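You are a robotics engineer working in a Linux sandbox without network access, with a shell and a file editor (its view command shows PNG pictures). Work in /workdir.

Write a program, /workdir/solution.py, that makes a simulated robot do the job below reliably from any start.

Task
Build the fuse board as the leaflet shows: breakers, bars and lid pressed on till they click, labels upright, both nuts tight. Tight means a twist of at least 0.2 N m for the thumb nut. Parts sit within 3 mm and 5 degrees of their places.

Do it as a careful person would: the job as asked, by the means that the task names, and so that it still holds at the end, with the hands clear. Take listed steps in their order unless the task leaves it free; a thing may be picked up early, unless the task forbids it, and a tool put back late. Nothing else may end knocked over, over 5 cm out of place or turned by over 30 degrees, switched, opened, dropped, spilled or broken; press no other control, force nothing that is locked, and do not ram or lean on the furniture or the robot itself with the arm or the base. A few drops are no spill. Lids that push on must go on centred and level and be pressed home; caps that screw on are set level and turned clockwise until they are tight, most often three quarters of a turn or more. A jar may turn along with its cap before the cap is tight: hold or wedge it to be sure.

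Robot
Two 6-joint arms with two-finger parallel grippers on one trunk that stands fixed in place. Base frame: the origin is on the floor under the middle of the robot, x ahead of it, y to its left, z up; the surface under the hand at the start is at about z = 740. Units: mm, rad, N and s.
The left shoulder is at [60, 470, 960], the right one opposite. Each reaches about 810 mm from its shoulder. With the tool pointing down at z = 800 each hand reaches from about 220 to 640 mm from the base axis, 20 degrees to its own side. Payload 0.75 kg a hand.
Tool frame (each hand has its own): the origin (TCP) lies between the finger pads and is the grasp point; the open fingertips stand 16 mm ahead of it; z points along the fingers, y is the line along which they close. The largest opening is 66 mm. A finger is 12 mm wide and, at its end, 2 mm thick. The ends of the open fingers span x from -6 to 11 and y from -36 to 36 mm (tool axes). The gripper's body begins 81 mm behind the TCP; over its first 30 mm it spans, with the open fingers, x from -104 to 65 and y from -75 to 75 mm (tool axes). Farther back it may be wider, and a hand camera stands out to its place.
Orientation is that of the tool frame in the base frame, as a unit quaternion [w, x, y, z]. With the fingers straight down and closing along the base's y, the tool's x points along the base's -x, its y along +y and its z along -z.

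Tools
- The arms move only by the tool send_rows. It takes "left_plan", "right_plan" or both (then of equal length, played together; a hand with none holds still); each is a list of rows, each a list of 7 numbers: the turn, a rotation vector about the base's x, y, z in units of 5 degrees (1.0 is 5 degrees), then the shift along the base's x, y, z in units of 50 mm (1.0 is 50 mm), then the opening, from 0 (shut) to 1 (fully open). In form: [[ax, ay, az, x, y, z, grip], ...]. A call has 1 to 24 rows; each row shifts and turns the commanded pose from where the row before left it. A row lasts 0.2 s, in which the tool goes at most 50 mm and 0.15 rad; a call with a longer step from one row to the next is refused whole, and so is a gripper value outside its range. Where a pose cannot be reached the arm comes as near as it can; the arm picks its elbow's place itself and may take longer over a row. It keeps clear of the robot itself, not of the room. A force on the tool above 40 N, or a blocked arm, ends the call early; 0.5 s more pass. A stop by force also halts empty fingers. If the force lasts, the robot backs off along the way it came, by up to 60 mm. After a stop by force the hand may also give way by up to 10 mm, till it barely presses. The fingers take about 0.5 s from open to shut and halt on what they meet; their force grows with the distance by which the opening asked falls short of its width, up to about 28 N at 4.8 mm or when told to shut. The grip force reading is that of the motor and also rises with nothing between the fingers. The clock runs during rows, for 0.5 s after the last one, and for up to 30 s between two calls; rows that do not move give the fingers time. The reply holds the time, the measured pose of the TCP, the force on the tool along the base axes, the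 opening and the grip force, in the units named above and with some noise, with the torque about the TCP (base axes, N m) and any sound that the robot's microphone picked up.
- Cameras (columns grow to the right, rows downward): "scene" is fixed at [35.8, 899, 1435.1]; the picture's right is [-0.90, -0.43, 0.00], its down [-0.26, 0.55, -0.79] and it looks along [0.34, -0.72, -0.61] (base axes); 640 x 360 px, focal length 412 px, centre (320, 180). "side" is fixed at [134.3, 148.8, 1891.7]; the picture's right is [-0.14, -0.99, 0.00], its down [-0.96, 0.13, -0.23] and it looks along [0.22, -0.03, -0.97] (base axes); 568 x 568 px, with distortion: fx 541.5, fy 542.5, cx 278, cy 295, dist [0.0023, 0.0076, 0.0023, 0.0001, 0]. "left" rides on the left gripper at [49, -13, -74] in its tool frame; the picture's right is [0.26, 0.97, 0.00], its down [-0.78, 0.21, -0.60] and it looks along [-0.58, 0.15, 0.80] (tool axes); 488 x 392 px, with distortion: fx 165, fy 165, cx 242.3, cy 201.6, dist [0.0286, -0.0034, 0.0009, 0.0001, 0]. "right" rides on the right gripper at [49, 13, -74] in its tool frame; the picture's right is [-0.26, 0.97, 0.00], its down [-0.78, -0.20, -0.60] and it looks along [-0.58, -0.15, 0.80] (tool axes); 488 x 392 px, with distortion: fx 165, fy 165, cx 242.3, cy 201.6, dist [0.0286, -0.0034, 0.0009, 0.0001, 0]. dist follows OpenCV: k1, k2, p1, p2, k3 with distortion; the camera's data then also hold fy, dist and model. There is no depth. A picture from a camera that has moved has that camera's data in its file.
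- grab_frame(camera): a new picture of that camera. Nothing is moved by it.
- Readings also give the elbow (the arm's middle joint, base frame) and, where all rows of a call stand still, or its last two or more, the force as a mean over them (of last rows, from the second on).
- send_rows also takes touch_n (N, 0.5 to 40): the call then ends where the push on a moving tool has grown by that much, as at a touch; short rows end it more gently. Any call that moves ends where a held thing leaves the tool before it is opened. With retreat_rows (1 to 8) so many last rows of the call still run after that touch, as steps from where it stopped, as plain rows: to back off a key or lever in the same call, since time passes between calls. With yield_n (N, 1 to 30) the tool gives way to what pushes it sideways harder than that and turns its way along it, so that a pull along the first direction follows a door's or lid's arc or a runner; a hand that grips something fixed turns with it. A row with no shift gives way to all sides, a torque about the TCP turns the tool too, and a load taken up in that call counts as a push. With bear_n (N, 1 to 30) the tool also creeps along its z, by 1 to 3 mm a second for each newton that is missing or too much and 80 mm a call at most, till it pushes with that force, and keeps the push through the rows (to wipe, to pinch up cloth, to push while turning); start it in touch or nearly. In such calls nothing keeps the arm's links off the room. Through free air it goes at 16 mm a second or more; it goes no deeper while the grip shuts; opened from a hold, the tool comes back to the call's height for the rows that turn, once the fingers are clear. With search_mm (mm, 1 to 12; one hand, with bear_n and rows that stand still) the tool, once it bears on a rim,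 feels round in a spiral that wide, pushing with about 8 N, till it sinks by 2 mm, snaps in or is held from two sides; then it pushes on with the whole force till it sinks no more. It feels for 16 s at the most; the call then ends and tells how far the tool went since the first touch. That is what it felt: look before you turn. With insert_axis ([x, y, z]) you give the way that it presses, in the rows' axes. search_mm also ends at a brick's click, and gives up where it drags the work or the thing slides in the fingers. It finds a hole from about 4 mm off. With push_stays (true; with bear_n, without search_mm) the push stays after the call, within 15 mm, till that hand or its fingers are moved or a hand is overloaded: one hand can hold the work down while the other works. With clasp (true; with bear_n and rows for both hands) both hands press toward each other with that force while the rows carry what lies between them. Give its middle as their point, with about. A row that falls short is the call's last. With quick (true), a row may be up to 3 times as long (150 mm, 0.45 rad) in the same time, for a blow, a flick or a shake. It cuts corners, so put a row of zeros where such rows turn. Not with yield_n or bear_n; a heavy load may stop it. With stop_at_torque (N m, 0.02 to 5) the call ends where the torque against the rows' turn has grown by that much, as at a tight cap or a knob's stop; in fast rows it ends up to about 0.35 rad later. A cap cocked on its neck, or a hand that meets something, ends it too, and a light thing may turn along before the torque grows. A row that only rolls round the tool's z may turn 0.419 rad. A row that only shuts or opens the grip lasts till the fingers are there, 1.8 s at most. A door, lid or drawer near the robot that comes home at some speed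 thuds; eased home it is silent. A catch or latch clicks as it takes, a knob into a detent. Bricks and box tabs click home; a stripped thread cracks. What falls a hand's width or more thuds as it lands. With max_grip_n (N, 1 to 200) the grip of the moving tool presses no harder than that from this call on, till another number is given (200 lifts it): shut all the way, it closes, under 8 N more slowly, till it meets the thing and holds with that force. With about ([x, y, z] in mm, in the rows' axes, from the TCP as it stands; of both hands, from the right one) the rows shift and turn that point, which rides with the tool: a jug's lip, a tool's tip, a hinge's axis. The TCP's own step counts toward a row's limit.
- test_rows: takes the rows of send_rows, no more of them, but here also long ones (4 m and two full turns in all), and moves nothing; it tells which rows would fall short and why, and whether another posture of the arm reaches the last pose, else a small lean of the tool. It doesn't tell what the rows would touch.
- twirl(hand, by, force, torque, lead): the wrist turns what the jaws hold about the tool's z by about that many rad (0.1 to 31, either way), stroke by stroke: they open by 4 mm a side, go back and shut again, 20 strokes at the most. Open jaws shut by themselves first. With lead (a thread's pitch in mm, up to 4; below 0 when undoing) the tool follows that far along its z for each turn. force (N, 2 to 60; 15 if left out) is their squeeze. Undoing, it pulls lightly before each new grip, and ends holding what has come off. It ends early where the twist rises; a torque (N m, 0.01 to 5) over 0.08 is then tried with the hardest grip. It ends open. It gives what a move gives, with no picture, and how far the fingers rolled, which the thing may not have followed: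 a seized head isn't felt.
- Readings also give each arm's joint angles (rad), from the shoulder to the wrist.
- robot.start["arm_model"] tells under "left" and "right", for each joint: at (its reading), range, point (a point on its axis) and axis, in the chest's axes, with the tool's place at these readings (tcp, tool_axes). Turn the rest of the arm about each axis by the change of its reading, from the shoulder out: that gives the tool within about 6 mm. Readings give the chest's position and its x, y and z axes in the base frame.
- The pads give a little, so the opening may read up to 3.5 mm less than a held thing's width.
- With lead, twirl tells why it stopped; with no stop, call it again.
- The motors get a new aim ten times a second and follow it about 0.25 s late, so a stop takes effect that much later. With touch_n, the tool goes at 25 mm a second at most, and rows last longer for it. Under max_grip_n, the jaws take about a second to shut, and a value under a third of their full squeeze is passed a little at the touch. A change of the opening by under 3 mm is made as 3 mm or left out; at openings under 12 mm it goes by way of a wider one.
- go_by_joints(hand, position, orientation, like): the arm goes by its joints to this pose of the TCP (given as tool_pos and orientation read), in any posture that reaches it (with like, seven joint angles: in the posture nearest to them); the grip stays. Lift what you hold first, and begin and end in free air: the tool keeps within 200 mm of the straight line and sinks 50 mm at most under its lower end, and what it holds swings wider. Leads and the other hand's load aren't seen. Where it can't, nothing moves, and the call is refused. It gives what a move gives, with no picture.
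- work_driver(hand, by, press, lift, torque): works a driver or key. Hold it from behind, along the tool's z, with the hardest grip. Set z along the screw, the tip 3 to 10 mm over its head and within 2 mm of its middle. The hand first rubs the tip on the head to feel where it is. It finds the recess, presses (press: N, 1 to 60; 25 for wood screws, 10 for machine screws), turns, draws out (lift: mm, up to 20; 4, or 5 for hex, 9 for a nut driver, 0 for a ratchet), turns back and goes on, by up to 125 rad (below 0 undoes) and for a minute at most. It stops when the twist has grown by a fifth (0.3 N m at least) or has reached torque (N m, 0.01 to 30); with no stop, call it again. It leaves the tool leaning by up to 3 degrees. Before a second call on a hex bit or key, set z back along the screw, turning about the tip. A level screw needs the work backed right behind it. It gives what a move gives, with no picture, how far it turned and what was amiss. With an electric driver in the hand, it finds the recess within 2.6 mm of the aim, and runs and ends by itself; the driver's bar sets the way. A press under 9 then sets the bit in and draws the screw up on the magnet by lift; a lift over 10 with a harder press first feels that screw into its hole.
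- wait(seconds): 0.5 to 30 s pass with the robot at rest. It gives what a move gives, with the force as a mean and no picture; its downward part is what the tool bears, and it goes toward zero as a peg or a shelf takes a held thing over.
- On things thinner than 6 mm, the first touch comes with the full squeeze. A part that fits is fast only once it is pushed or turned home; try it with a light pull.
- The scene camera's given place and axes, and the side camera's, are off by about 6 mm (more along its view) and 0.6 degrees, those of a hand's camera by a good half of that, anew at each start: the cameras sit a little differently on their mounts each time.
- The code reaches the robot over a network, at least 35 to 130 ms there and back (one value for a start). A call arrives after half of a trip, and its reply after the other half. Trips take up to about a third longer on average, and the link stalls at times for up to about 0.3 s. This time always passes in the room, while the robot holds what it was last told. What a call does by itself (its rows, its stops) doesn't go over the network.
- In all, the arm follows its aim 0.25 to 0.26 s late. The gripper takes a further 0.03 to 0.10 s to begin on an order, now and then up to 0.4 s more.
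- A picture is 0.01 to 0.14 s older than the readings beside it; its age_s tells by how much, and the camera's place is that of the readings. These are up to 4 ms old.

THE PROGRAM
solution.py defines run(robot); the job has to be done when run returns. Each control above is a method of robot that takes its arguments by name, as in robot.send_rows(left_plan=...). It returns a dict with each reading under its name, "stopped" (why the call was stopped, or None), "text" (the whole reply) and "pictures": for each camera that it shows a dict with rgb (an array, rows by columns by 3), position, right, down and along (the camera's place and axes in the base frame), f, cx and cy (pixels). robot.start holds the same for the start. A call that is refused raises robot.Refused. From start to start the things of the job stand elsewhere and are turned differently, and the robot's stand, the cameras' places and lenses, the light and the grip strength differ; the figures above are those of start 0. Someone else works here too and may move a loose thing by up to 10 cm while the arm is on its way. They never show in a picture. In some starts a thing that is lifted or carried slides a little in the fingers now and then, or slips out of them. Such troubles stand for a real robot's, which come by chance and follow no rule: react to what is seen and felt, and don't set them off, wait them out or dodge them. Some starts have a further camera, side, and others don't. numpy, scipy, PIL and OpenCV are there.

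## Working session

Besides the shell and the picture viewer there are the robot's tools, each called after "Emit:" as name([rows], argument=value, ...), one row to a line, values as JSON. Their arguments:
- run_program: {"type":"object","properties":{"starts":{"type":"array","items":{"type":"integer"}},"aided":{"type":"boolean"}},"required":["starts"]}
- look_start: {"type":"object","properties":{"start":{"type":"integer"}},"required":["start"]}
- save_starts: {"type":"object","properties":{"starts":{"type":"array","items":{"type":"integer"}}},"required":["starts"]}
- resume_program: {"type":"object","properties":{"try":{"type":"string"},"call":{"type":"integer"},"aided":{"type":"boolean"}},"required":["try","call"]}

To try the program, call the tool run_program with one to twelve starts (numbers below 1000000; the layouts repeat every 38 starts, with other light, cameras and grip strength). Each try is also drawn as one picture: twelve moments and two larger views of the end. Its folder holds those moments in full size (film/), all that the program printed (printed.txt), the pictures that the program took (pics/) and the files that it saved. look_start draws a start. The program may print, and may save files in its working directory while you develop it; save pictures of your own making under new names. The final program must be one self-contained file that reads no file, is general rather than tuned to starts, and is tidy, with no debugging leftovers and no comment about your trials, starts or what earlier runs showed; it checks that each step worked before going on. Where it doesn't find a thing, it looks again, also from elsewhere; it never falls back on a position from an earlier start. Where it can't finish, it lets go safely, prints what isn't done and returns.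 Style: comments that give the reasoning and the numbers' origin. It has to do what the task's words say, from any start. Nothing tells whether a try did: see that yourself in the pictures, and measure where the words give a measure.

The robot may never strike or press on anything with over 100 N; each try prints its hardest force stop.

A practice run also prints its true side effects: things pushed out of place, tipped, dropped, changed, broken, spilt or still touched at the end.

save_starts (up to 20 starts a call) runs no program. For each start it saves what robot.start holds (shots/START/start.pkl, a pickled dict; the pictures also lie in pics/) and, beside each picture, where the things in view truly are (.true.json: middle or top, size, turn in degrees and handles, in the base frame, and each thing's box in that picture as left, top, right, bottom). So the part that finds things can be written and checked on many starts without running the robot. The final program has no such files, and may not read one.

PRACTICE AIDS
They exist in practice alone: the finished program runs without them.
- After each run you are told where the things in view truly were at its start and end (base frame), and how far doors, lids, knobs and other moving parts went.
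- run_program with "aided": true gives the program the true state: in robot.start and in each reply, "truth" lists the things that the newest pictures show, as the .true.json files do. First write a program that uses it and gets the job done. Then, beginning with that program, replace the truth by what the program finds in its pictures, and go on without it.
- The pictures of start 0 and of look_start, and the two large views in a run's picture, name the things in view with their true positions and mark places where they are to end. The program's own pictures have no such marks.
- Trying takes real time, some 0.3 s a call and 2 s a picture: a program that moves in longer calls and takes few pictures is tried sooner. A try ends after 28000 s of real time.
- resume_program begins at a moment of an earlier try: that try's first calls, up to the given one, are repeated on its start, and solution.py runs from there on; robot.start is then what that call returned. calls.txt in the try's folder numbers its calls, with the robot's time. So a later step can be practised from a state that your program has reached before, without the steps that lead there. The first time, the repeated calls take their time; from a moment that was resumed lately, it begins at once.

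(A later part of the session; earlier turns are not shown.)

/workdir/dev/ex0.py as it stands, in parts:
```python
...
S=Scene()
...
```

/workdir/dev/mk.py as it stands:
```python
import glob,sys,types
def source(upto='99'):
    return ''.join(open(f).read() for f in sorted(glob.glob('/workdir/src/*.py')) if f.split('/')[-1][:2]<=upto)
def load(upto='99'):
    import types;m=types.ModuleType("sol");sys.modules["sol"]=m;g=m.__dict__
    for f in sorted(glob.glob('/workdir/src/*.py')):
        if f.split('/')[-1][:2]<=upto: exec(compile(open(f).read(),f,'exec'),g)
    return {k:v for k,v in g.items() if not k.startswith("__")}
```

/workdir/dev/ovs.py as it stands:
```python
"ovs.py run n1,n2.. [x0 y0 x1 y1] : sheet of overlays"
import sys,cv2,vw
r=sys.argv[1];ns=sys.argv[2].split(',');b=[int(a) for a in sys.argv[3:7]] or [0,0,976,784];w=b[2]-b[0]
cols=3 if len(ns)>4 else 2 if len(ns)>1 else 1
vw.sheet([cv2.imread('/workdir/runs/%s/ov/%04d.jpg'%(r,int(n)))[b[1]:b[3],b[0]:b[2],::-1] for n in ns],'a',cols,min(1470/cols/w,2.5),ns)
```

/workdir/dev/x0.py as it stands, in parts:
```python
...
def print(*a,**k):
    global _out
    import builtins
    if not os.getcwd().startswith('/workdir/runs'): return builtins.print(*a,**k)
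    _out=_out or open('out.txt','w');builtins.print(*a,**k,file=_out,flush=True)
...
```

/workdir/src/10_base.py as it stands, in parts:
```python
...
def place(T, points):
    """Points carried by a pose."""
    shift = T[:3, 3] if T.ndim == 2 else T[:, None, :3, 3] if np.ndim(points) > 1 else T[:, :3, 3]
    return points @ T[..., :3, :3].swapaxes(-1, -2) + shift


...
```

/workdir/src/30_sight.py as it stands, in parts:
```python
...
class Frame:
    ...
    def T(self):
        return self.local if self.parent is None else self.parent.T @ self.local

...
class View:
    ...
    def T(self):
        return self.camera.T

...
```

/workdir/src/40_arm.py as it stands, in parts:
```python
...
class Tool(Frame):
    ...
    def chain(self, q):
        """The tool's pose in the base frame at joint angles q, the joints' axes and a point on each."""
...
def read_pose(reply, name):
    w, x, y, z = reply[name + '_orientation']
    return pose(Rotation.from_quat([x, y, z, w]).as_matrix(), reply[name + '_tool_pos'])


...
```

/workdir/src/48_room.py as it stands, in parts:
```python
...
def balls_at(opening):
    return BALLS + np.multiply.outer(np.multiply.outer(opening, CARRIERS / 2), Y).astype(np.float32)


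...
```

View /workdir/v/a.png

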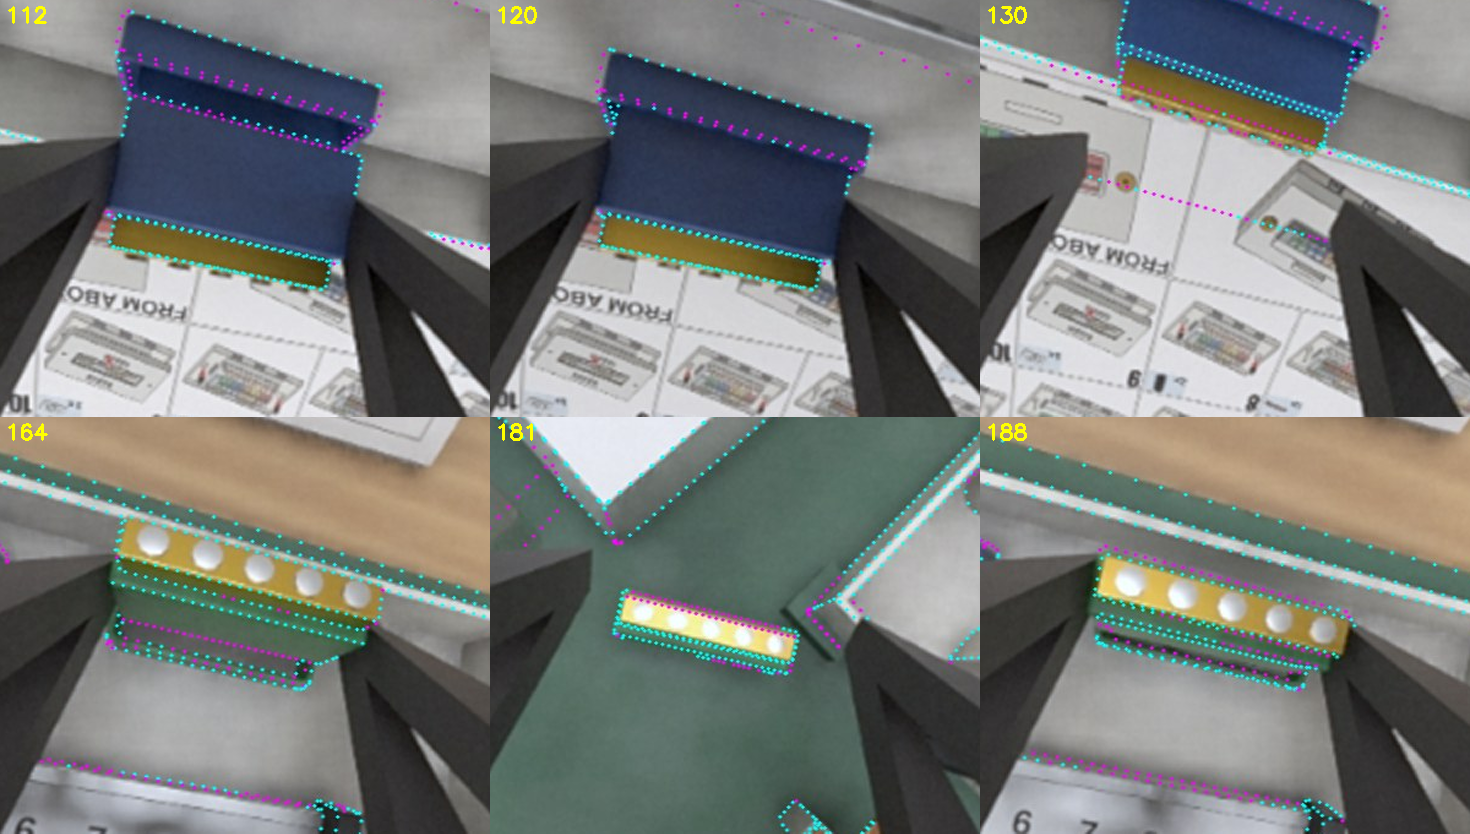

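```bash
cd /workdir; grep -n "out of reach\|body" runs/011_start*/out.txt | cut -c1-260 | head -20; sed -n 1,60p src/30_sight.py; cat > /tmp/b1.py <<'E'
from ex0 import *
import re
for r in sorted(glob.glob('/workdir/runs/011*')):
    bad={int(l.split()[0]) for l in open(r+'/out.txt') if 'out of reach' in l}
    L=pickle.load(open(r+'/log.pkl','rb'));out=[]
    for n,f,kw,rep,x in L:
        if 'aims' not in x: continue
        t=S.hands[x['arm']].tool
        for what,T in(('aim',t.chain(x['aims'][-1])[0]),('at',read_pose(rep,x['arm']))):
            p=place(T,balls_at(rep[x['arm']+'_opening']));d=np.hypot(np.maximum(p[:,0]-204,0),np.maximum(p[:,2]-833,0))-RADII
            if what=='aim': a=(n,x['arm'],n in bad,'%.0f'%d.min(),BALLS[d.argmin()],p[d.argmin()],T[:3,3],T[:3,2]*10,T[:3,0]*10);k=d.min()
        if k<30 or n in bad: print(r[-6:],*a,'at %.0f'%d.min(),T[:3,3])
E
./py /tmp/b1.py | head -70
```

```text
runs/011_start0/out.txt:8:  25    >> ["left hand out of reach, approached as far as the arm can: row 4 (row 4: the arm would meet the robot's body; s"]
runs/011_start0/out.txt:10:  26    >> ["left hand out of reach, approached as far as the arm can: row 3 (row 3: the arm would meet the robot's body; s"]
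runs/011_start0/out.txt:19:  32    >> ["left hand out of reach, approached as far as the arm can: row 5 (row 5: the arm would meet the robot's body; s"]
runs/011_start3/out.txt:284: 213    >> ["left hand out of reach, approached as far as the arm can: row 4 (row 4: the arm would meet the robot's body; s", 'stops so far: 1, the hardest at 45 N']
runs/011_start3/out.txt:299: 220    >> ["left hand out of reach, approached as far as the arm can: row 5 (row 5: the arm would meet the robot's body; s", 'stops so far: 1, the hardest at 45 N']
runs/011_start3/out.txt:314: 227    >> ["left hand out of reach, approached as far as the arm can: row 4 (row 4: the arm would meet the robot's body; s", 'stops so far: 1, the hardest at 45 N']
runs/011_start3/out.txt:329: 234    >> ["left hand out of reach, approached as far as the arm can: row 6 (row 6: the arm would meet the robot's body; s", 'stops so far: 1, the hardest at 45 N']
runs/011_start3/out.txt:344: 241    >> ["left hand out of reach, approached as far as the arm can: row 6 (row 6: the arm would meet the robot's body; s", 'stops so far: 1, the hardest at 45 N']
runs/011_start3/out.txt:359: 248    >> ["left hand out of reach, approached as far as the arm can: row 5 (row 5: the arm would meet the robot's body; s", 'stops so far: 1, the hardest at 45 N']
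runs/011_start3/out.txt:1072: 653    >> ['right hand out of reach, approached as far as the arm can: row 1 (row 1: joint 2 at its end (1 is at the shoul', 'stops so far: 4, the hardest at 45 N']


# ---------------------------------------------------------------- pictures

class Frame:
    """A pose that is fixed to a parent's, or to the housing's if it has none."""

    def __init__(self, local=None, parent=None):
        self.local, self.parent = local, parent

    @property
    def T(self):
        return self.local if self.parent is None else self.parent.T @ self.local

    @property
    def mean(self):
        """All that a correction changes."""
        return self.local

    @mean.setter
    def mean(self, value):
        self.local = value

    def correct(self, step):
        self.local = nudged(self.local, step)

    def twists(self):
        """How each number of a correction moves this frame: the shift at the origin and the turn, by columns."""
        axes = np.eye(3) if self.parent is None else self.parent.T[:3, :3]
        return np.block([[axes, np.cross(self.T[:3, 3], axes.T).T], [np.zeros((3, 3)), axes]])


class Thing(Frame):
    """A frame with a shape. It is plain if that shape is exact, so that edges which pass behind it are of use."""

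    def __init__(self, kind, local=None, parent=None, plain=True):
        super().__init__(local, parent)
        self.kind, self.shape, self.plain = kind, SHAPES[kind], plain

    @property
    def middle(self):
        return place(self.T, self.shape.middle)


def camera_pose(picture):
    """Where a picture's camera is said to be in the base frame, with x to the right, y down and z along."""
    axes = np.array([picture['right'], picture['down'], picture['along']], float).T
    return pose(Rotation.from_matrix(axes).as_matrix(), picture['position'])


class View:
    """One picture, with the frame of its camera and the things that only this picture shows: the fingers."""

    def __init__(self, picture, camera, gain, riders=()):
        self.raw = np.asarray(picture['rgb'], np.uint8)
        self.height, self.width = self.raw.shape[:2]
        self.camera, self.riders = camera, list(riders)
        self.f = np.array([picture['f'], picture.get('fy', picture['f'])], float)
        self.centre = np.array([picture['cx'], picture['cy']], float)
        self.dist = np.array(picture.get('dist', np.zeros(5)), float)
start0 22 left False 29 [-23.8  19.9 -55. ] [234.3 142.3 845.2] [285.6 190.9 807.9] [ 2.8  1.1 -9.6] [ 9.2 -3.1  2.3] at 30 [286.  191.2 809.5]
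start0 25 left True 6 [ -84.    0. -130.] [167.3 222.8 867. ] [286.7 194.6 772.7] [ 3.3 -0.8 -9.4] [ 9.2 -2.1  3.4] at 15 [285.  197.7 781.1]
start0 26 left True 3 [ -84.    0. -130.] [166.9 222.4 864. ] [286.2 193.8 769.7] [ 3.3 -0.8 -9.4] [ 9.2 -2.2  3.4] at 15 [284.7 197.9 780.6]
start0 27 left False 3 [ -84.    0. -130.] [166.9 222.4 864. ] [286.2 193.8 769.7] [ 3.3 -0.8 -9.4] [ 9.2 -2.2  3.4] at 15 [284.7 197.8 780.6]
start0 29 left False 26 [-23.8  19.9 -55. ] [230.5 156.4 848. ] [282.  198.9 804. ] [ 3.1 -0.7 -9.5] [ 9.2 -2.2  3.2] at 34 [280.8 200.6 816.7]
start0 31 left False 30 [ -84.    0. -130.] [163.2 227.  890.7] [284.  198.2 798.4] [ 3.4 -0.9 -9.4] [ 9.1 -2.1  3.5] at 36 [284.2 199.9 811.4]
start0 32 left True -8 [ -84.    0. -130.] [162.9 226.8 853.1] [284.1 197.5 761.3] [ 3.4 -0.9 -9.3] [ 9.1 -2.1  3.5] at 16 [283.2 201.  784.4]
start0 33 left False -10 [ -84.    0. -130.] [164.8 223.  850.7] [286.3 192.5 759.8] [ 3.5 -1.  -9.3] [ 9.1 -2.1  3.6] at 14 [282.6 200.  782. ]
start0 34 left False -10 [ -84.    0. -130.] [164.8 223.  850.7] [286.3 192.5 759.8] [ 3.5 -1.  -9.3] [ 9.1 -2.1  3.6] at 14 [282.7 199.7 782.1]
start0 40 left False 19 [ 54. -14. -82.] [239.4 193.5 836.6] [294.8 195.  754.4] [ -0.    0.1 -10. ] [-9.7  2.3  0.1] at 31 [294.6 196.3 785.5]
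start0 41 left False 20 [ 54. -14. -82.] [241.3 192.2 835. ] [296.4 193.2 752.6] [ -0.1   0.  -10. ] [-9.7  2.3  0.1] at 29 [293.2 190.7 783.8]
start0 42 left False 20 [ 54. -14. -82.] [241.3 192.2 835. ] [296.4 193.2 752.6] [ -0.1   0.  -10. ] [-9.7  2.3  0.1] at 29 [293.  190.5 783.1]
start0 46 left False 30 [ 54. -14. -82.] [231.9 190.7 870.8] [294.  191.2 793.5] [  0.8  -0.5 -10. ] [-9.8  1.7 -0.9] at 42 [290.5 198.1 808. ]
start0 47 left False 6 [ 54. -14. -82.] [227.3 194.3 829. ] [287.4 196.4 750.2] [  0.6  -0.3 -10. ] [-9.8  1.8 -0.6] at 18 [287.4 193.1 782. ]
start0 48 left False 11 [ 54. -14. -82.] [232.1 191.8 828.1] [292.5 193.5 749.4] [  0.6  -0.4 -10. ] [-9.8  1.7 -0.6] at 16 [287.8 189.1 779.2]
start0 49 left False 11 [ 54. -14. -82.] [232.1 191.8 828.1] [292.5 193.5 749.4] [  0.6  -0.4 -10. ] [-9.8  1.7 -0.6] at 15 [287.8 189.2 778.4]
start0 53 left False 29 [ 54. -14. -82.] [240.2 188.3 861.6] [289.3 198.6 776. ] [ -0.7  -0.  -10. ] [-10.    0.6   0.7] at 48 [289.3 202.1 801.5]
start0 54 left False 17 [ 54. -14. -82.] [238.4 188.5 833.9] [287.9 198.1 748.5] [ -0.6  -0.1 -10. ] [-10.    0.7   0.6] at 26 [288.4 201.4 773.6]
start0 55 left False 20 [ 54. -14. -82.] [241.2 184.9 835.2] [291.2 193.5 750. ] [ -0.6  -0.2 -10. ] [-10.    0.7   0.6] at 25 [288.4 199.2 773. ]
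start0 56 left False 20 [ 54. -14. -82.] [241.2 184.9 835.2] [291.2 193.5 750. ] [ -0.6  -0.2 -10. ] [-10.    0.7   0.6] at 26 [288.5 198.8 773.2]
start1 104 left False 5 [ -84.    0. -130.] [236.8 128.6 814.6] [344.2 239.6 804.7] [ 5.5  5.8 -6. ] [4.3 4.2 8. ] at 5 [343.1 245.4 803.4]
start1 106 left False 5 [ -84.    0. -130.] [237.5 132.1 832.8] [342.9 241.9 804.8] [ 5.1  5.2 -6.9] [4.6 5.1 7.3] at 3 [339.9 246.5 793.1]
start1 107 left False 7 [ -84.    0. -130.] [239.  131.  792.8] [344.1 241.4 765.7] [ 5.1  5.3 -6.8] [4.7 5.  7.3] at 5 [341.9 246.  764.6]
start1 108 left False 7 [ -84.    0. -130.] [239.  131.  792.8] [344.1 241.4 765.7] [ 5.1  5.3 -6.8] [4.7 5.  7.3] at 5 [342.1 245.5 764.4]
start1 143 left False 28 [  8.  60. -96.] [238.4   5.1 858.4] [301.9 -11.1 765.7] [ 0.3 -1.3 -9.9] [-1.9 -9.7  1.3] at 26 [301.8  -8.5 762.2]
start1 144 left False 28 [  8.  60. -96.] [238.4   5.1 858.4] [301.9 -11.1 765.7] [ 0.3 -1.3 -9.9] [-1.9 -9.7  1.3] at 27 [302.3  -8.5 762.2]
start1 175 left False 18 [ -84.    0. -130.] [232.  174.1 870.1] [375.7 230.4 857.5] [ 7.4  2.9 -6.1] [5.7 2.2 7.9] at 19 [376.3 231.8 856.7]
start1 177 left False 4 [ -84.    0. -130.] [235.6 172.2 802.6] [377.2 227.9 774.4] [ 6.8  2.6 -6.9] [6.3 2.6 7.3] at 1 [374.5 231.4 772.8]
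start1 178 left False 4 [ -84.    0. -130.] [235.6 172.1 811. ] [377.6 227.5 784. ] [ 6.9  2.5 -6.8] [6.3 2.7 7.3] at 1 [374.6 231.3 772.9]
start1 179 left False 4 [ -84.    0. -130.] [235.6 172.1 811. ] [377.6 227.5 784. ] [ 6.9  2.5 -6.8] [6.3 2.7 7.3] at 1 [374.5 231.4 772.9]
start1 180 left False 9 [ -84.    0. -130.] [234.  175.9 854.6] [376.1 231.7 829. ] [ 6.9  2.6 -6.7] [6.2 2.7 7.4] at 2 [373.9 233.9 815.5]
start1 181 left False 25 [ -84.    0. -130.] [245.6 179.7 866. ] [381.1 237.1 818. ] [ 5.7  2.7 -7.8] [7.3 2.7 6.3] at 25 [381.5 238.2 817.6]
start1 183 left False 17 [ -84.    0. -130.] [245.  172.8 852.5] [382.6 229.8 810.3] [ 6.   2.8 -7.5] [7.1 2.5 6.6] at 16 [381.  233.2 807.4]
start1 184 left False 12 [ -84.    0. -130.] [244.  172.8 819.7] [381.8 228.3 776.3] [ 6.   2.6 -7.6] [7.1 2.5 6.5] at 10 [379.7 232.1 773.4]
start1 185 left False 11 [ -84.    0. -130.] [242.6 178.  817.5] [379.5 234.8 773. ] [ 5.9  2.8 -7.6] [7.2 2.5 6.5] at 10 [379.2 233.2 771.5]
start1 186 left False 11 [ -84.    0. -130.] [242.6 178.  817.5] [379.5 234.8 773. ] [ 5.9  2.8 -7.6] [7.2 2.5 6.5] at 10 [379.3 233.9 771. ]
start1 270 left False 19 [ -84.    0. -130.] [229.4 119.8 872.3] [370.6 173.9 905.2] [ 8.6  3.7 -3.5] [3.5 0.7 9.3] at 18 [370.3 175.6 902.4]
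start1 272 left False -2 [ -84.    0. -130.] [230.  115.2 783.7] [371.6 169.5 814.9] [ 8.6  3.6 -3.6] [3.6 0.9 9.3] at -4 [369.8 174.4 810.1]
start1 273 left False -1 [ -84.    0. -130.] [230.6 115.9 791.1] [371.9 170.7 822.4] [ 8.6  3.6 -3.6] [3.5 0.9 9.3] at -4 [369.8 174.2 810.2]
start1 274 left False -1 [ -84.    0. -130.] [230.6 115.9 791.1] [371.9 170.7 822.4] [ 8.6  3.6 -3.6] [3.5 0.9 9.3] at -4 [370.  174.3 810.6]
start1 572 left False 17 [ -84.    0. -130.] [225.3 -29.2 872.4] [ 308.  -131.6  791. ] [ 3.1 -3.  -9. ] [ 5.  -7.5  4.3] at 12 [ 305.7 -127.6  784.6]
start3 182 left False 10 [ -84.    0. -130.] [202.6 -53.8 871.1] [319.6 -42.3 770.4] [ 2.8  0.6 -9.6] [9.6 0.4 2.8] at 9 [318.2 -40.9 769. ]
start3 183 left False 10 [ -84.    0. -130.] [202.6 -53.8 871.1] [319.6 -42.3 770.4] [ 2.8  0.6 -9.6] [9.6 0.4 2.8] at 7 [318.1 -40.2 767.4]
start3 213 left True 4 [ -84.    0. -130.] [172.6 134.2 865.3] [284.  131.9 757.8] [ 2.3  0.3 -9.7] [ 9.7 -0.8  2.3] at 15 [284.1 132.8 769. ]
start3 214 left False 3 [ -84.    0. -130.] [174.1 130.6 864.2] [286.  127.  757.3] [ 2.3  0.2 -9.7] [ 9.7 -0.7  2.3] at 13 [283.4 132.1 766.2]
start3 215 left False 3 [ -84.    0. -130.] [174.1 130.6 864.2] [286.  127.  757.3] [ 2.3  0.2 -9.7] [ 9.7 -0.7  2.3] at 13 [283.6 131.8 766.3]
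start3 220 left True -3 [ -84.    0. -130.] [172.2 135.1 858.1] [283.3 132.4 750.4] [ 2.3  0.3 -9.7] [ 9.7 -0.8  2.2] at 15 [282.7 131.8 768.4]
start3 221 left False -4 [ -84.    0. -130.] [174.2 131.9 857.3] [286.  128.  750.3] [ 2.3  0.2 -9.7] [ 9.7 -0.8  2.3] at 13 [282.2 132.8 766.1]
start3 222 left False -4 [ -84.    0. -130.] [174.2 131.9 857.3] [286.  128.  750.3] [ 2.3  0.2 -9.7] [ 9.7 -0.8  2.3] at 13 [282.4 132.7 766.1]
start3 226 left False 24 [ -84.    0. -130.] [169.1 134.4 885. ] [280.2 131.9 777.2] [ 2.3  0.4 -9.7] [ 9.7 -0.9  2.2] at 34 [280.9 132.7 795.1]
start3 227 left True -9 [ -84.    0. -130.] [170.5 136.5 851.5] [281.3 134.2 743.5] [ 2.2  0.3 -9.7] [ 9.7 -0.8  2.2] at 15 [279.7 134.2 768.4]
start3 228 left False -10 [ -84.    0. -130.] [173.6 132.3 851. ] [285.3 128.6 743.9] [ 2.3  0.2 -9.7] [ 9.7 -0.8  2.3] at 15 [281.5 134.4 767.5]
start3 229 left False -10 [ -84.    0. -130.] [173.6 132.3 851. ] [285.3 128.6 743.9] [ 2.3  0.2 -9.7] [ 9.7 -0.8  2.3] at 14 [281.7 134.  767.4]
start3 231 left False 26 [ -84.    0. -130.] [171.8 134.  886.7] [283.1 132.  779.1] [ 2.3  0.3 -9.7] [ 9.7 -0.8  2.3] at 39 [282.1 132.5 805.4]
start3 233 left False 20 [ -84.    0. -130.] [171.8 135.8 880.6] [282.9 133.3 772.9] [ 2.3  0.3 -9.7] [ 9.7 -0.8  2.2] at 36 [281.6 134.1 798.5]
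start3 234 left True -16 [ -84.    0. -130.] [171.2 137.6 845.4] [281.7 134.  737.1] [ 2.2  0.2 -9.7] [ 9.7 -0.8  2.2] at 14 [280.  135.7 767.3]
start3 235 left False -17 [ -84.    0. -130.] [173.5 133.8 844.4] [284.7 129.  736.8] [ 2.3  0.1 -9.7] [ 9.7 -0.8  2.3] at 13 [280.7 135.3 765.8]
start3 236 left False -17 [ -84.    0. -130.] [173.5 133.8 844.4] [284.7 129.  736.8] [ 2.3  0.1 -9.7] [ 9.7 -0.8  2.3] at 13 [280.9 134.9 765.8]
start3 238 left False 19 [ -84.    0. -130.] [171.1 134.7 880.1] [282.1 131.6 772.3] [ 2.3  0.3 -9.7] [ 9.7 -0.8  2.2] at 36 [280.  135.2 804.7]
start3 240 left False 15 [ -84.    0. -130.] [174.9 131.  875.5] [286.7 126.8 768.6] [ 2.3  0.2 -9.7] [ 9.7 -0.7  2.3] at 35 [281.7 132.7 797.2]
start3 241 left True -23 [ -84.    0. -130.] [171.  137.8 838.5] [281.5 134.2 730.1] [ 2.2  0.2 -9.8] [ 9.7 -0.8  2.2] at 15 [279.8 135.3 767.9]
start3 242 left False -23 [ -84.    0. -130.] [173.6 133.6 837.5] [284.8 128.7 730. ] [ 2.3  0.1 -9.7] [ 9.7 -0.8  2.3] at 13 [280.7 134.8 765.6]
start3 243 left False -23 [ -84.    0. -130.] [173.6 133.6 837.5] [284.8 128.7 730. ] [ 2.3  0.1 -9.7] [ 9.7 -0.8  2.3] at 13 [280.9 134.5 765.7]
start3 245 left False 12 [ -84.    0. -130.] [171.6 134.2 873. ] [282.9 130.8 765.4] [ 2.3  0.3 -9.7] [ 9.7 -0.8  2.3] at 38 [282.9 132.  804. ]
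start3 247 left False 5 [ -84.    0. -130.] [171.3 135.5 865.9] [282.2 133.  758. ] [ 2.3  0.3 -9.7] [ 9.7 -0.8  2.2] at 35 [281.8 134.1 796.7]
start3 248 left True -28 [ -84.    0. -130.] [170.9 136.4 832.4] [281.4 132.3 724.1] [ 2.2  0.2 -9.7] [ 9.7 -0.8  2.2] at 15 [279.9 135.1 767.3]
start3 249 left False -28 [ -84.    0. -130.] [173.1 133.  831.4] [284.3 127.8 723.8] [ 2.3  0.1 -9.7] [ 9.7 -0.8  2.3] at 13 [280.7 134.9 766.3]
start3 250 left False -28 [ -84.    0. -130.] [173.1 133.  831.4] [284.3 127.8 723.8] [ 2.3  0.1 -9.7] [ 9.7 -0.8  2.3] at 13 [280.9 134.7 766.3]
start3 263 right False 19 [ -84.    0. -130.] [195.9 -65.7 879.5] [318.3 -58.8 784.9] [ 3.3  0.3 -9.4] [9.4 0.4 3.3] at 16 [318.9 -60.7 782. ]
start3 264 right False 27 [ -84.    0. -130.] [198.4 -64.  888.1] [321.9 -56.  795.3] [ 3.4  0.4 -9.4] [9.4 0.3 3.5] at 16 [319.3 -60.8 782.2]
```

```bash
cd /workdir; cat > dev/lg.sh <<'E'
#!/bin/bash
# lg.sh run from to [width]
sed "s/, 'stops so far[^']*'//; s/'stops so far[^']*',* *//" /workdir/runs/$1/out.txt | grep -v '>> \[\]' | awk -v a=$2 -v b=$3 '$1>=a && $1<=b' | sed 's/  */ /g; s/\[ /[/g; s/ \]/]/g; s/(the readings are.*//' | cut -c1-${4:-170}
E
dev/lg.sh 011_start3 252 300 150 | grep -v 'take .*False'; echo ...; dev/lg.sh 011_start3 425 520 150 | grep -v 'take .*False' | head -120
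```

```text
 255 look r fixed 0.65 hand [0.2 3.4 -0.1] main 202/227 moved [-0.6 -0.1 0.4][-1.1 1.3 -0.1] 
 255 take main True [79.3 -348.3 18.2] 202/227 gain 7525/3183 [-0. -0. 0.][-0.1 0. -0.]
 256 line err [0.4 -0.1 1.8] 
 257 line err [-1.7 0.5 -0.9] 
 258 holds 44.5 33.4
 258 put
 262 look r fixed 0.60 hand [2.4 -3.8 -0.2] main 193/218 moved [3.3 -4. -2.][-0.3 1.9 -0.3] 
 263 line err [0.8 -0.3 1.1] 
 266 line err [-0.9 -0.1 -1.1] 
 266 pick earth right cost 30 at [26.9 -313.1 7.5] tilt 88 w 33 pad [-2.5 0. 16.7] lean 2 > 0 to [-188.4 -78.1 6.7] False
 268 look r fixed 0.69 hand [-0.6 1.1 -0.5] earth 85/115 moved [-1.2 -0.1 -0.][-1.1 -0.3 -1.8] 
 268 take earth True [25.7 -313.2 7.4] 93/121 gain 2827/1136 [0. 0. 0.][-0. 0. -0.]
 269 line err [0.6 0.4 0.7] 
 270 line err [-0.1 0.3 1.] 
 271 holds 33.0 32.7
 271 put
 274 look r fixed 0.56 hand [-0.5 -1.4 -1.] earth 55/115 moved [-0.5 -1.6 -2.4][-1.7 0.4 -0.2] 
 275 line err [0.7 0.9 1.1] 
 278 line err [0.9 -1.4 -4.4] 
 278 pick earth left cost 22 at [-192.2 -61. 6.7] tilt 90 w 56 pad [-2.5 0. 19.] lean 45 > 45 to [63.6 -47.7 6.9] True
 282 look l fixed 0.43 hand [-0.9 1.6 -0.4] earth 89/136 moved [0.9 -1.1 -0.1][-0.4 0.6 -0.7] 
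 282 take earth True [-191.3 -62.2 6.6] 90/136 gain 1522/824 [0. -0.1 -0.][0. -0. 0.]
 283 line err [-7.3 31.2 -9.6] 
 284 >> ['stopped in row 8 (left hand): the force on the tool passed its limit at 40 N 
 284 !! earth: the left arm was stopped: stopped in row 8 (left hand): the force on the tool passed its limit at 40 N 
 284 recover
 284 pick earth left cost 25 at [-191.3 -62.2 6.6] tilt 90 w 33 pad [-2.5 0. 16.7] lean 14 > 15 to [-170.6 146.2 6.7] False
 285 line err [6.8 5.5 -38.9] 
 288 look l fixed 0.52 hand [0.1 -0.4 1.] earth 129/170 moved [-0.2 0.7 0.6][6.4 2.1 0.2] 
 288 take earth True [-191.5 -61.5 7.2] 130/170 gain 2725/1144 [0. 0. 0.][0.1 0. 0.]
 289 line err [-0.5 -1. 2.] 
 290 line err [0.8 0.1 1.9] 
 291 line err [0.5 0.1 0.5] 
 292 holds 33.2 32.8
 292 put
 295 look l fixed 0.65 hand [-0.1 0.7 -0.] earth 66/129 moved [-0.3 0.7 -1.4][-0.2 -1.7 -0.7] 
 296 line err [-0.4 -0.5 2.5] 
 299 line err [-1.5 0.6 -1.6] 
 299 pick earth left cost 14 at [-184.9 136.4 6.7] tilt 90 w 56 pad [-2.5 0. 19.] lean 45 > 45 to [63.6 -47.7 6.9] True
...
 425 line err [1. 1.1 0.] part [3. -1.9 41.3][0. 0.1 0.2]
 426 look l fixed 0.66 hand [-0.8 -1. 0.] main 202/287 moved [-0.8 -0.9 0.2][0. -0. -0.] part [2.2 -2.8 41.5][0. 0. 0.2]
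 427 line err [0.6 1.2 -1.4] part [2.6 -1.8 35.9][0.1 0.1 0.2]
 428 line err [-0. -0.8 0.4] part [1.9 -3.9 24.7][-0.1 0.2 -0.1]
 429 line err [-0.1 -0.5 6.6] part [0. -0.6 5.6][-0.2 -0.3 -0.1]
 430 press 12 F [9.8, -4.6, 11.7] z 74.5 part [0.3 0.2 4.3][-0.3 -0.3 0.2]
 431 >> ['heard: snap']
 431 press 20 F [-1.1, -0.1, 13.3] z 71.1 part [-0. 0.8 0.8][-0.1 -0.1 -0.]
 434 line err [-0.6 0.2 -5.1] 
 434 inserted True
 435 look l fixed 0.64 hand [-0.3 -0.1 0.5] main 206/264 moved [0.3 -0.7 1.3][-0.5 -0.8 -0.] 
 435 lies_in True [-0.1 0.2 1.1][-0.5 -0.7 -0.]
 435 == trip t 746 wall 1134 wait 1053 pics 85
 435 pick trip left cost 17 at [-62.7 -214.3 38.6] tilt 1 w 44 pad [0. 6. 58.5] lean 52 > 52 to [-0.2 36.5 5.9] True
 437 look l fixed 0.64 hand [-0.4 -0.4 0.7] trip 299/345 moved [0.6 -0.2 0.1][-0.6 -0.3 -0.2] 
 437 take trip True [-62.1 -214.5 38.7] 299/345 gain 4552/1811 [0. -0. 0.][-0. -0. 0.]
 438 line err [0.1 -2.1 2.2] 
 439 line err [0.1 -0. 2.3] 
 440 line err [-0.1 -0.1 0.5] 
 441 holds 44.5 32.9
 442 >> ['stopped in row 6 (left hand): the force on the tool passed its limit at 40 N 
 442 !! trip: the left arm was stopped: stopped in row 6 (left hand): the force on the tool passed its limit at 40 N 
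 442 recover
 443 put
 444 line err [5.2 -5.8 6.5] 
 447 look l fixed 0.63 hand [-0.3 -1.1 0.5] trip 269/307 moved [-0.1 -0.3 -1.5][0.1 0. -0.2] 
 448 line err [4.2 -8.5 31.9] 
 449 put
 452 look l fixed 0.67 hand [1.1 0.3 0.8] trip 265/306 moved [1.5 -2.4 1.1][-6.6 -1.1 0.6] 
 453 line err [-0.1 0.7 1.3] 
 456 line err [-0.4 3.4 -2.1] 
 456 pick trip left cost 9 at [-166. 159.5 37.9] tilt 0 w 44 pad [0. 0. 58.5] lean 15 > 15 to [-0.3 36.5 5.9] True
 458 look l fixed 0.69 hand [0.7 -1. 0.7] trip 316/355 moved [0.6 -0.2 1.][0.8 0.2 -0.1] 
 458 take trip True [-165.4 159.3 38.8] 316/354 gain 3723/1691 [-0. 0. 0.][0. 0. -0.]
 459 line err [-0.6 1.2 -1.7] 
 460 line err [-0.2 0.9 -0.3] 
 461 holds 44.5 33.1
 464 look l fixed 0.65 hand [-1.1 -1.4 0.1] trip 229/294 moved [-1.3 -2.4 -0.4][0. 0.4 0.3] part [1. -7. 79.][0.1 0.5 0.]
 465 line err [-0.9 0.3 -2.8] part [1. -2.7 38.5][0.2 0.2 -0.1]
 466 look l fixed 0.65 hand [0.2 -0. 0.6] trip 221/281 moved [0.4 -0.1 0.8][-0.1 -0.4 0.1] part [1.5 -2.7 39.4][0.1 -0.3 0.1]
 467 line err [-0.6 0. -3.5] part [1.3 -2.8 33.8][0.3 0.1 -0.1]
 468 line err [-0.8 0.3 -3.9] part [1. -2.6 20.4][0.1 0.4 -0.1]
 469 line err [0.6 0.9 6.4] part [0.7 0.8 5.4][-0.2 -0.3 0.]
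 470 press 12 F [5.2, -2.1, 11.4] z 75.8 part [0.5 0.6 4.3][-0.3 -0.3 0.1]
 471 >> ['heard: snap']
 471 press 20 F [2.7, -0.9, 14.4] z 71.9 part [-0.2 1.6 0.5][-0. -0.1 0.]
 474 line err [-0.7 -0.3 -7.7] 
 474 inserted True
 475 look l fixed 0.65 hand [-0. -0.4 1.2] trip 236/300 moved [0.2 -0.5 1.1][-0.2 -0.2 -0.] 
 475 lies_in True [-0.3 0.7 0.7][-0.2 -0.3 -0.1]
 475 == orange t 813 wall 1238 wait 1154 pics 92
 475 pick orange right cost 19 at [47.1 -264.4 38.6] tilt 0 w 44 pad [0. 0. 58.5] lean 15 > 15 to [-172.8 -119.7 0.] False
 478 look r fixed 0.61 hand [0.4 1.5 -0.7] orange 224/244 moved [0.2 -0.1 -0.2][-0. -0.2 0.2] 
 478 take orange True [47.3 -264.5 38.4] 224/243 gain 2359/971 [-0. -0. 0.][0. 0. 0.]
 479 line err [2.1 3.7 -5.7] 
 480 line err [1.7 -1.5 -1.9] 
 481 line err [-0.2 -1. -2.1] 
 482 holds 44.1 32.6
 482 put
 484 look r fixed 0.66 hand [1.4 -1.5 -0.3] orange 212/237 moved [1.3 -0.6 -5.4][-0.5 -0. -0.2] 
 485 line err [4.5 5.4 19.1] 
 485 !! orange: something is under the orange
 485 recover
 486 put
 489 look r fixed 0.70 hand [0.9 -1.5 -0.2] orange 201/230 moved [1.1 -1.8 -4.9][-0.3 -0.7 -0.1] 
 490 line err [0.8 -0.3 2.2] 
 493 line err [0. -1.5 -3.7] 
 493 pick orange right cost 19 at [-196.5 -264.8 37.9] tilt 0 w 44 pad [0. 0. 58.5] lean 15 > 15 to [-186.6 -129.9 0.] False
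 495 look r fixed 0.68 hand [0.8 -0.6 -0.3] orange 227/249 moved [0.8 0. 0.4][0.4 0.3 0.1] 
 495 take orange True [-195.8 -264.8 38.3] 227/249 gain 2391/943 [0. 0. 0.][0. 0. 0.]
 496 line err [0.4 -1.2 -1.6] 
 497 line err [0.3 -0.5 -0.9] 
 498 holds 44.1 33.1
 498 put
 501 look r fixed 0.62 hand [0.7 -0.8 -0.5] orange 201/234 moved [0.6 -0.1 -0.9][-0.1 0.1 0.] 
 502 line err [-0.7 0.7 1.9] 
 505 line err [1.3 0.4 -3.7] 
 505 pick orange left cost 10 at [-186.4 -128.3 37.9] tilt 0 w 44 pad [0. -3. 58.5] lean 15 > 15 to [-0.3 9.6 5.9] True
 508 look l fixed 0.59 hand [-0. -0.8 1.] orange 218/250 moved [0.5 -0.1 0.9][-0.3 -0.4 0.1] 
 508 take orange True [-185.9 -128.5 38.8] 217/250 gain 2407/1028 [0. -0. 0.][-0. -0. -0.]
 509 line err [0.9 -1.5 0.8] 
 510 line err [-0.1 -0.9 1.] 
 511 holds 44.1 32.6
 513 look l fixed 0.68 hand [-0.1 0.3 -0.9] orange 148/201 moved [-0.4 0.5 -2.3][-0.7 0.6 0.5] part [1.7 -3.7 78.2][-0.4 1. 0.3]
 514 line err [-0.1 -0.7 0.4] part [1.9 -3.7 41.7][-0.1 -0. -0.2]
 515 look l fixed 0.67 hand [-0.4 -0.9 0.2] orange 138/198 moved [-0.3 -0.9 0.4][0.1 -0.1 -0.1] part [1.6 -4.6 42.1][0. -0.2 -0.4]
 516 line err [-0.6 0.5 -3.3] part [1.4 -2.4 34.][0. -0. -0.1]
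 517 line err [-2. 1.4 -3.6] part [-0.2 -1.5 20.7][0.3 0.4 -0.1]
 518 line err [0.2 -1.7 4.2] part [0.5 -1.9 3.2][-0.5 -0.5 0.2]
 519 press 12 F [1.6, -1.3, 10.5] z 74.9 part [0.8 -1.1 2.3][-0.4 -0.2 0.1]
 520 >> ['heard: snap']
 520 press 20 F [7.4, -4.5, 16.8] z 72.8 part [-0.3 -0.3 0.1][-0.2 -0.1 -0.1]
```

```bash
cd /workdir; cat > /tmp/b2.py <<'E'
from ex0 import *
np.set_printoptions(precision=2)
r=sys.argv[1];L=pickle.load(open(f'/workdir/runs/{r}/log.pkl','rb'))
for n,f,kw,rep,x in L:
    if str(n) in sys.argv[2].split(',') and 'aims' in x:
        a=x['arm'];print(n,a,rep['stopped'] and rep['stopped'][:30],'pos',rep[a+'_tool_pos'],'F',rep[a+'_contact_force'],'q0',x['q0'],'q',x['q'],'elbow',rep[a+'_elbow'],'other',rep[('left' if a=='right' else 'right')+'_tool_pos'])
        t=S.hands[a].tool;A=x['aims'][:10];print(np.c_[A,t.chain(A)[0][:,:3,3].round(),t.chain(A)[0][:,:3,2],t.chain(A)[0][:,:3,0]])
E
./py /tmp/b2.py 011_start3 281,283,284,441,442; ./py dev/ovs.py 011_start3 282,437,447,484
```

```text
281 left None pos [326.6, 79.8, 795.3] F [1.4, 0.0, 3.7] q0 [ 0.06 -0.31  1.94 -0.05  1.55  0.12] q [ 0.87  0.47  2.04  1.32  0.26 -1.65] elbow [181.8, 326.1, 1200.9] other [309.2, -451.9, 1033.3]
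[[   0.08   -0.2     1.97   -0.05    1.41    0.13  345.    456.   1005.     -0.04    0.05   -1.     -1.     -0.03    0.04]
 [   0.12   -0.17    1.97    0.01    1.36    0.05  354.    434.    997.     -0.02   -0.01   -1.     -1.      0.06    0.02]
 [   0.15   -0.14    1.98    0.07    1.31   -0.03  362.    410.    988.     -0.01   -0.07   -1.     -0.99    0.16   -0.  ]
 [   0.19   -0.11    1.98    0.13    1.25   -0.11  369.    386.    980.      0.     -0.13   -0.99   -0.97    0.25   -0.04]
 [   0.22   -0.08    1.98    0.2     1.19   -0.19  375.    360.    971.      0.01   -0.19   -0.98   -0.94    0.33   -0.08]
 [   0.26   -0.05    1.98    0.27    1.13   -0.28  379.    334.    963.      0.02   -0.26   -0.97   -0.9     0.41   -0.13]
 [   0.31   -0.01    1.98    0.34    1.07   -0.37  382.    306.    955.      0.03   -0.32   -0.95   -0.86    0.48   -0.18]
 [   0.35    0.03    1.98    0.42    1.     -0.48  385.    276.    946.      0.03   -0.38   -0.92   -0.81    0.53   -0.25]
 [   0.4     0.07    1.99    0.51    0.93   -0.59  385.    246.    937.      0.04   -0.44   -0.9    -0.75    0.58   -0.32]
 [   0.46    0.11    1.99    0.61    0.84   -0.71  385.    214.    926.      0.04   -0.5    -0.87   -0.69    0.61   -0.39]]
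283 left None pos [327.9, 70.8, 778.8] F [-4.7, 5.8, 5.8] q0 [ 0.87  0.47  2.04  1.32  0.26 -1.65] q [ 0.87  0.53  2.02  1.58  0.27 -1.92] elbow [192.1, 314.0, 1188.1] other [308.8, -452.0, 1033.2]
[[  0.88   0.57   2.05   1.44   0.18  -1.76 325.    95.   749.     0.17  -0.48  -0.86  -0.27   0.82  -0.51]
 [  0.88   0.58   2.04   1.55   0.19  -1.87 325.    90.   748.     0.17  -0.49  -0.85  -0.27   0.81  -0.52]
 [  0.88   0.59   2.03   1.65   0.2   -1.97 326.    86.   746.     0.17  -0.51  -0.84  -0.26   0.8   -0.54]
 [  0.88   0.61   2.02   1.74   0.21  -2.07 327.    81.   744.     0.17  -0.53  -0.83  -0.25   0.79  -0.55]
 [  0.88   0.62   2.01   1.82   0.23  -2.16 328.    76.   742.     0.16  -0.54  -0.82  -0.24   0.79  -0.57]
 [  0.88   0.64   2.     1.9    0.25  -2.23 329.    71.   741.     0.16  -0.56  -0.81  -0.24   0.78  -0.59]
 [  0.88   0.65   1.99   1.96   0.27  -2.3  330.    66.   739.     0.16  -0.58  -0.8   -0.23   0.76  -0.6 ]
 [  0.88   0.66   1.98   1.99   0.28  -2.33 331.    63.   738.     0.16  -0.59  -0.79  -0.22   0.76  -0.61]
 [  0.88   0.66   1.98   1.99   0.28  -2.33 331.    63.   738.     0.16  -0.59  -0.79  -0.22   0.76  -0.61]]
284 left stopped in row 8 (left hand):  pos [330.7, 69.3, 765.2] F [1.1, -2.7, 0.5] q0 [ 0.87  0.53  2.02  1.58  0.27 -1.92] q [ 0.86  0.58  2.02  1.81  0.28 -2.16] elbow [198.8, 307.0, 1179.0] other [308.7, -452.1, 1033.1]
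[[  0.88   0.64   2.02   1.75   0.21  -2.08 326.    85.   731.     0.16  -0.51  -0.85  -0.26   0.81  -0.53]
 [  0.88   0.65   2.01   1.85   0.22  -2.19 326.    81.   729.     0.16  -0.52  -0.84  -0.25   0.8   -0.55]
 [  0.88   0.67   2.     1.95   0.24  -2.28 327.    77.   726.     0.16  -0.54  -0.83  -0.24   0.79  -0.56]
 [  0.88   0.69   1.99   2.02   0.26  -2.37 328.    73.   723.     0.16  -0.56  -0.81  -0.24   0.78  -0.58]
 [  0.88   0.71   1.98   2.09   0.29  -2.44 329.    68.   720.     0.16  -0.58  -0.8   -0.23   0.77  -0.6 ]
 [  0.88   0.73   1.97   2.15   0.31  -2.5  330.    63.   717.     0.16  -0.6   -0.79  -0.22   0.76  -0.62]
 [  0.88   0.74   1.96   2.18   0.32  -2.53 330.    60.   716.     0.16  -0.61  -0.78  -0.21   0.75  -0.63]
 [  0.88   0.74   1.96   2.18   0.32  -2.53 330.    60.   716.     0.16  -0.61  -0.78  -0.21   0.75  -0.63]]
441 left None pos [464.8, -101.3, 805.3] F [-10.2, 7.8, 5.0] q0 [0.79 1.17 0.71 0.9  0.8  1.84] q [0.79 1.17 0.71 0.9  0.8  1.84] elbow [270.2, 257.2, 1022.9] other [308.8, -452.0, 1030.0]
[[   0.79    1.16    0.7     0.9     0.8     1.84  470.   -102.    815.     -0.02   -0.78   -0.63   -0.02   -0.63    0.78]
 [   0.79    1.16    0.7     0.9     0.8     1.84  470.   -102.    815.     -0.02   -0.78   -0.63   -0.02   -0.63    0.78]]
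442 left stopped in row 6 (left hand):  pos [462.3, -82.9, 819.1] F [-12.2, 11.5, -0.3] q0 [0.79 1.17 0.71 0.9  0.8  1.84] q [0.78 1.13 0.7  0.79 0.92 1.99] elbow [272.1, 262.1, 1035.1] other [309.2, -451.9, 1030.0]
[[   0.79    1.09    0.72    0.88    0.82    1.87  470.   -103.    850.     -0.01   -0.79   -0.62   -0.03   -0.61    0.79]
 [   0.79    1.04    0.7     0.84    0.85    1.93  471.   -104.    887.     -0.     -0.79   -0.61   -0.03   -0.61    0.79]
 [   0.79    1.      0.68    0.79    0.89    2.    470.   -103.    918.      0.     -0.79   -0.61   -0.03   -0.61    0.79]
 [   0.76    0.97    0.71    0.78    0.93    2.    478.    -87.    927.     -0.     -0.78   -0.62   -0.02   -0.62    0.78]
 [   0.71    0.93    0.78    0.82    0.95    1.92  492.    -60.    926.     -0.01   -0.78   -0.63   -0.03   -0.63    0.78]
 [   0.67    0.87    0.84    0.84    0.96    1.87  502.    -39.    942.      0.     -0.78   -0.62   -0.05   -0.62    0.78]
 [   0.62    0.83    0.91    0.86    0.98    1.8   513.    -10.    941.     -0.     -0.78   -0.63   -0.05   -0.63    0.78]
 [   0.57    0.79    0.99    0.89    1.01    1.73  522.     20.    941.     -0.     -0.78   -0.63   -0.05   -0.63    0.78]
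 [   0.52    0.76    1.06    0.92    1.02    1.66  527.     47.    933.     -0.01   -0.77   -0.63   -0.04   -0.63    0.77]
 [   0.47    0.74    1.13    0.94    1.04    1.59  530.     74.    926.     -0.02   -0.77   -0.63   -0.03   -0.63    0.77]]
```

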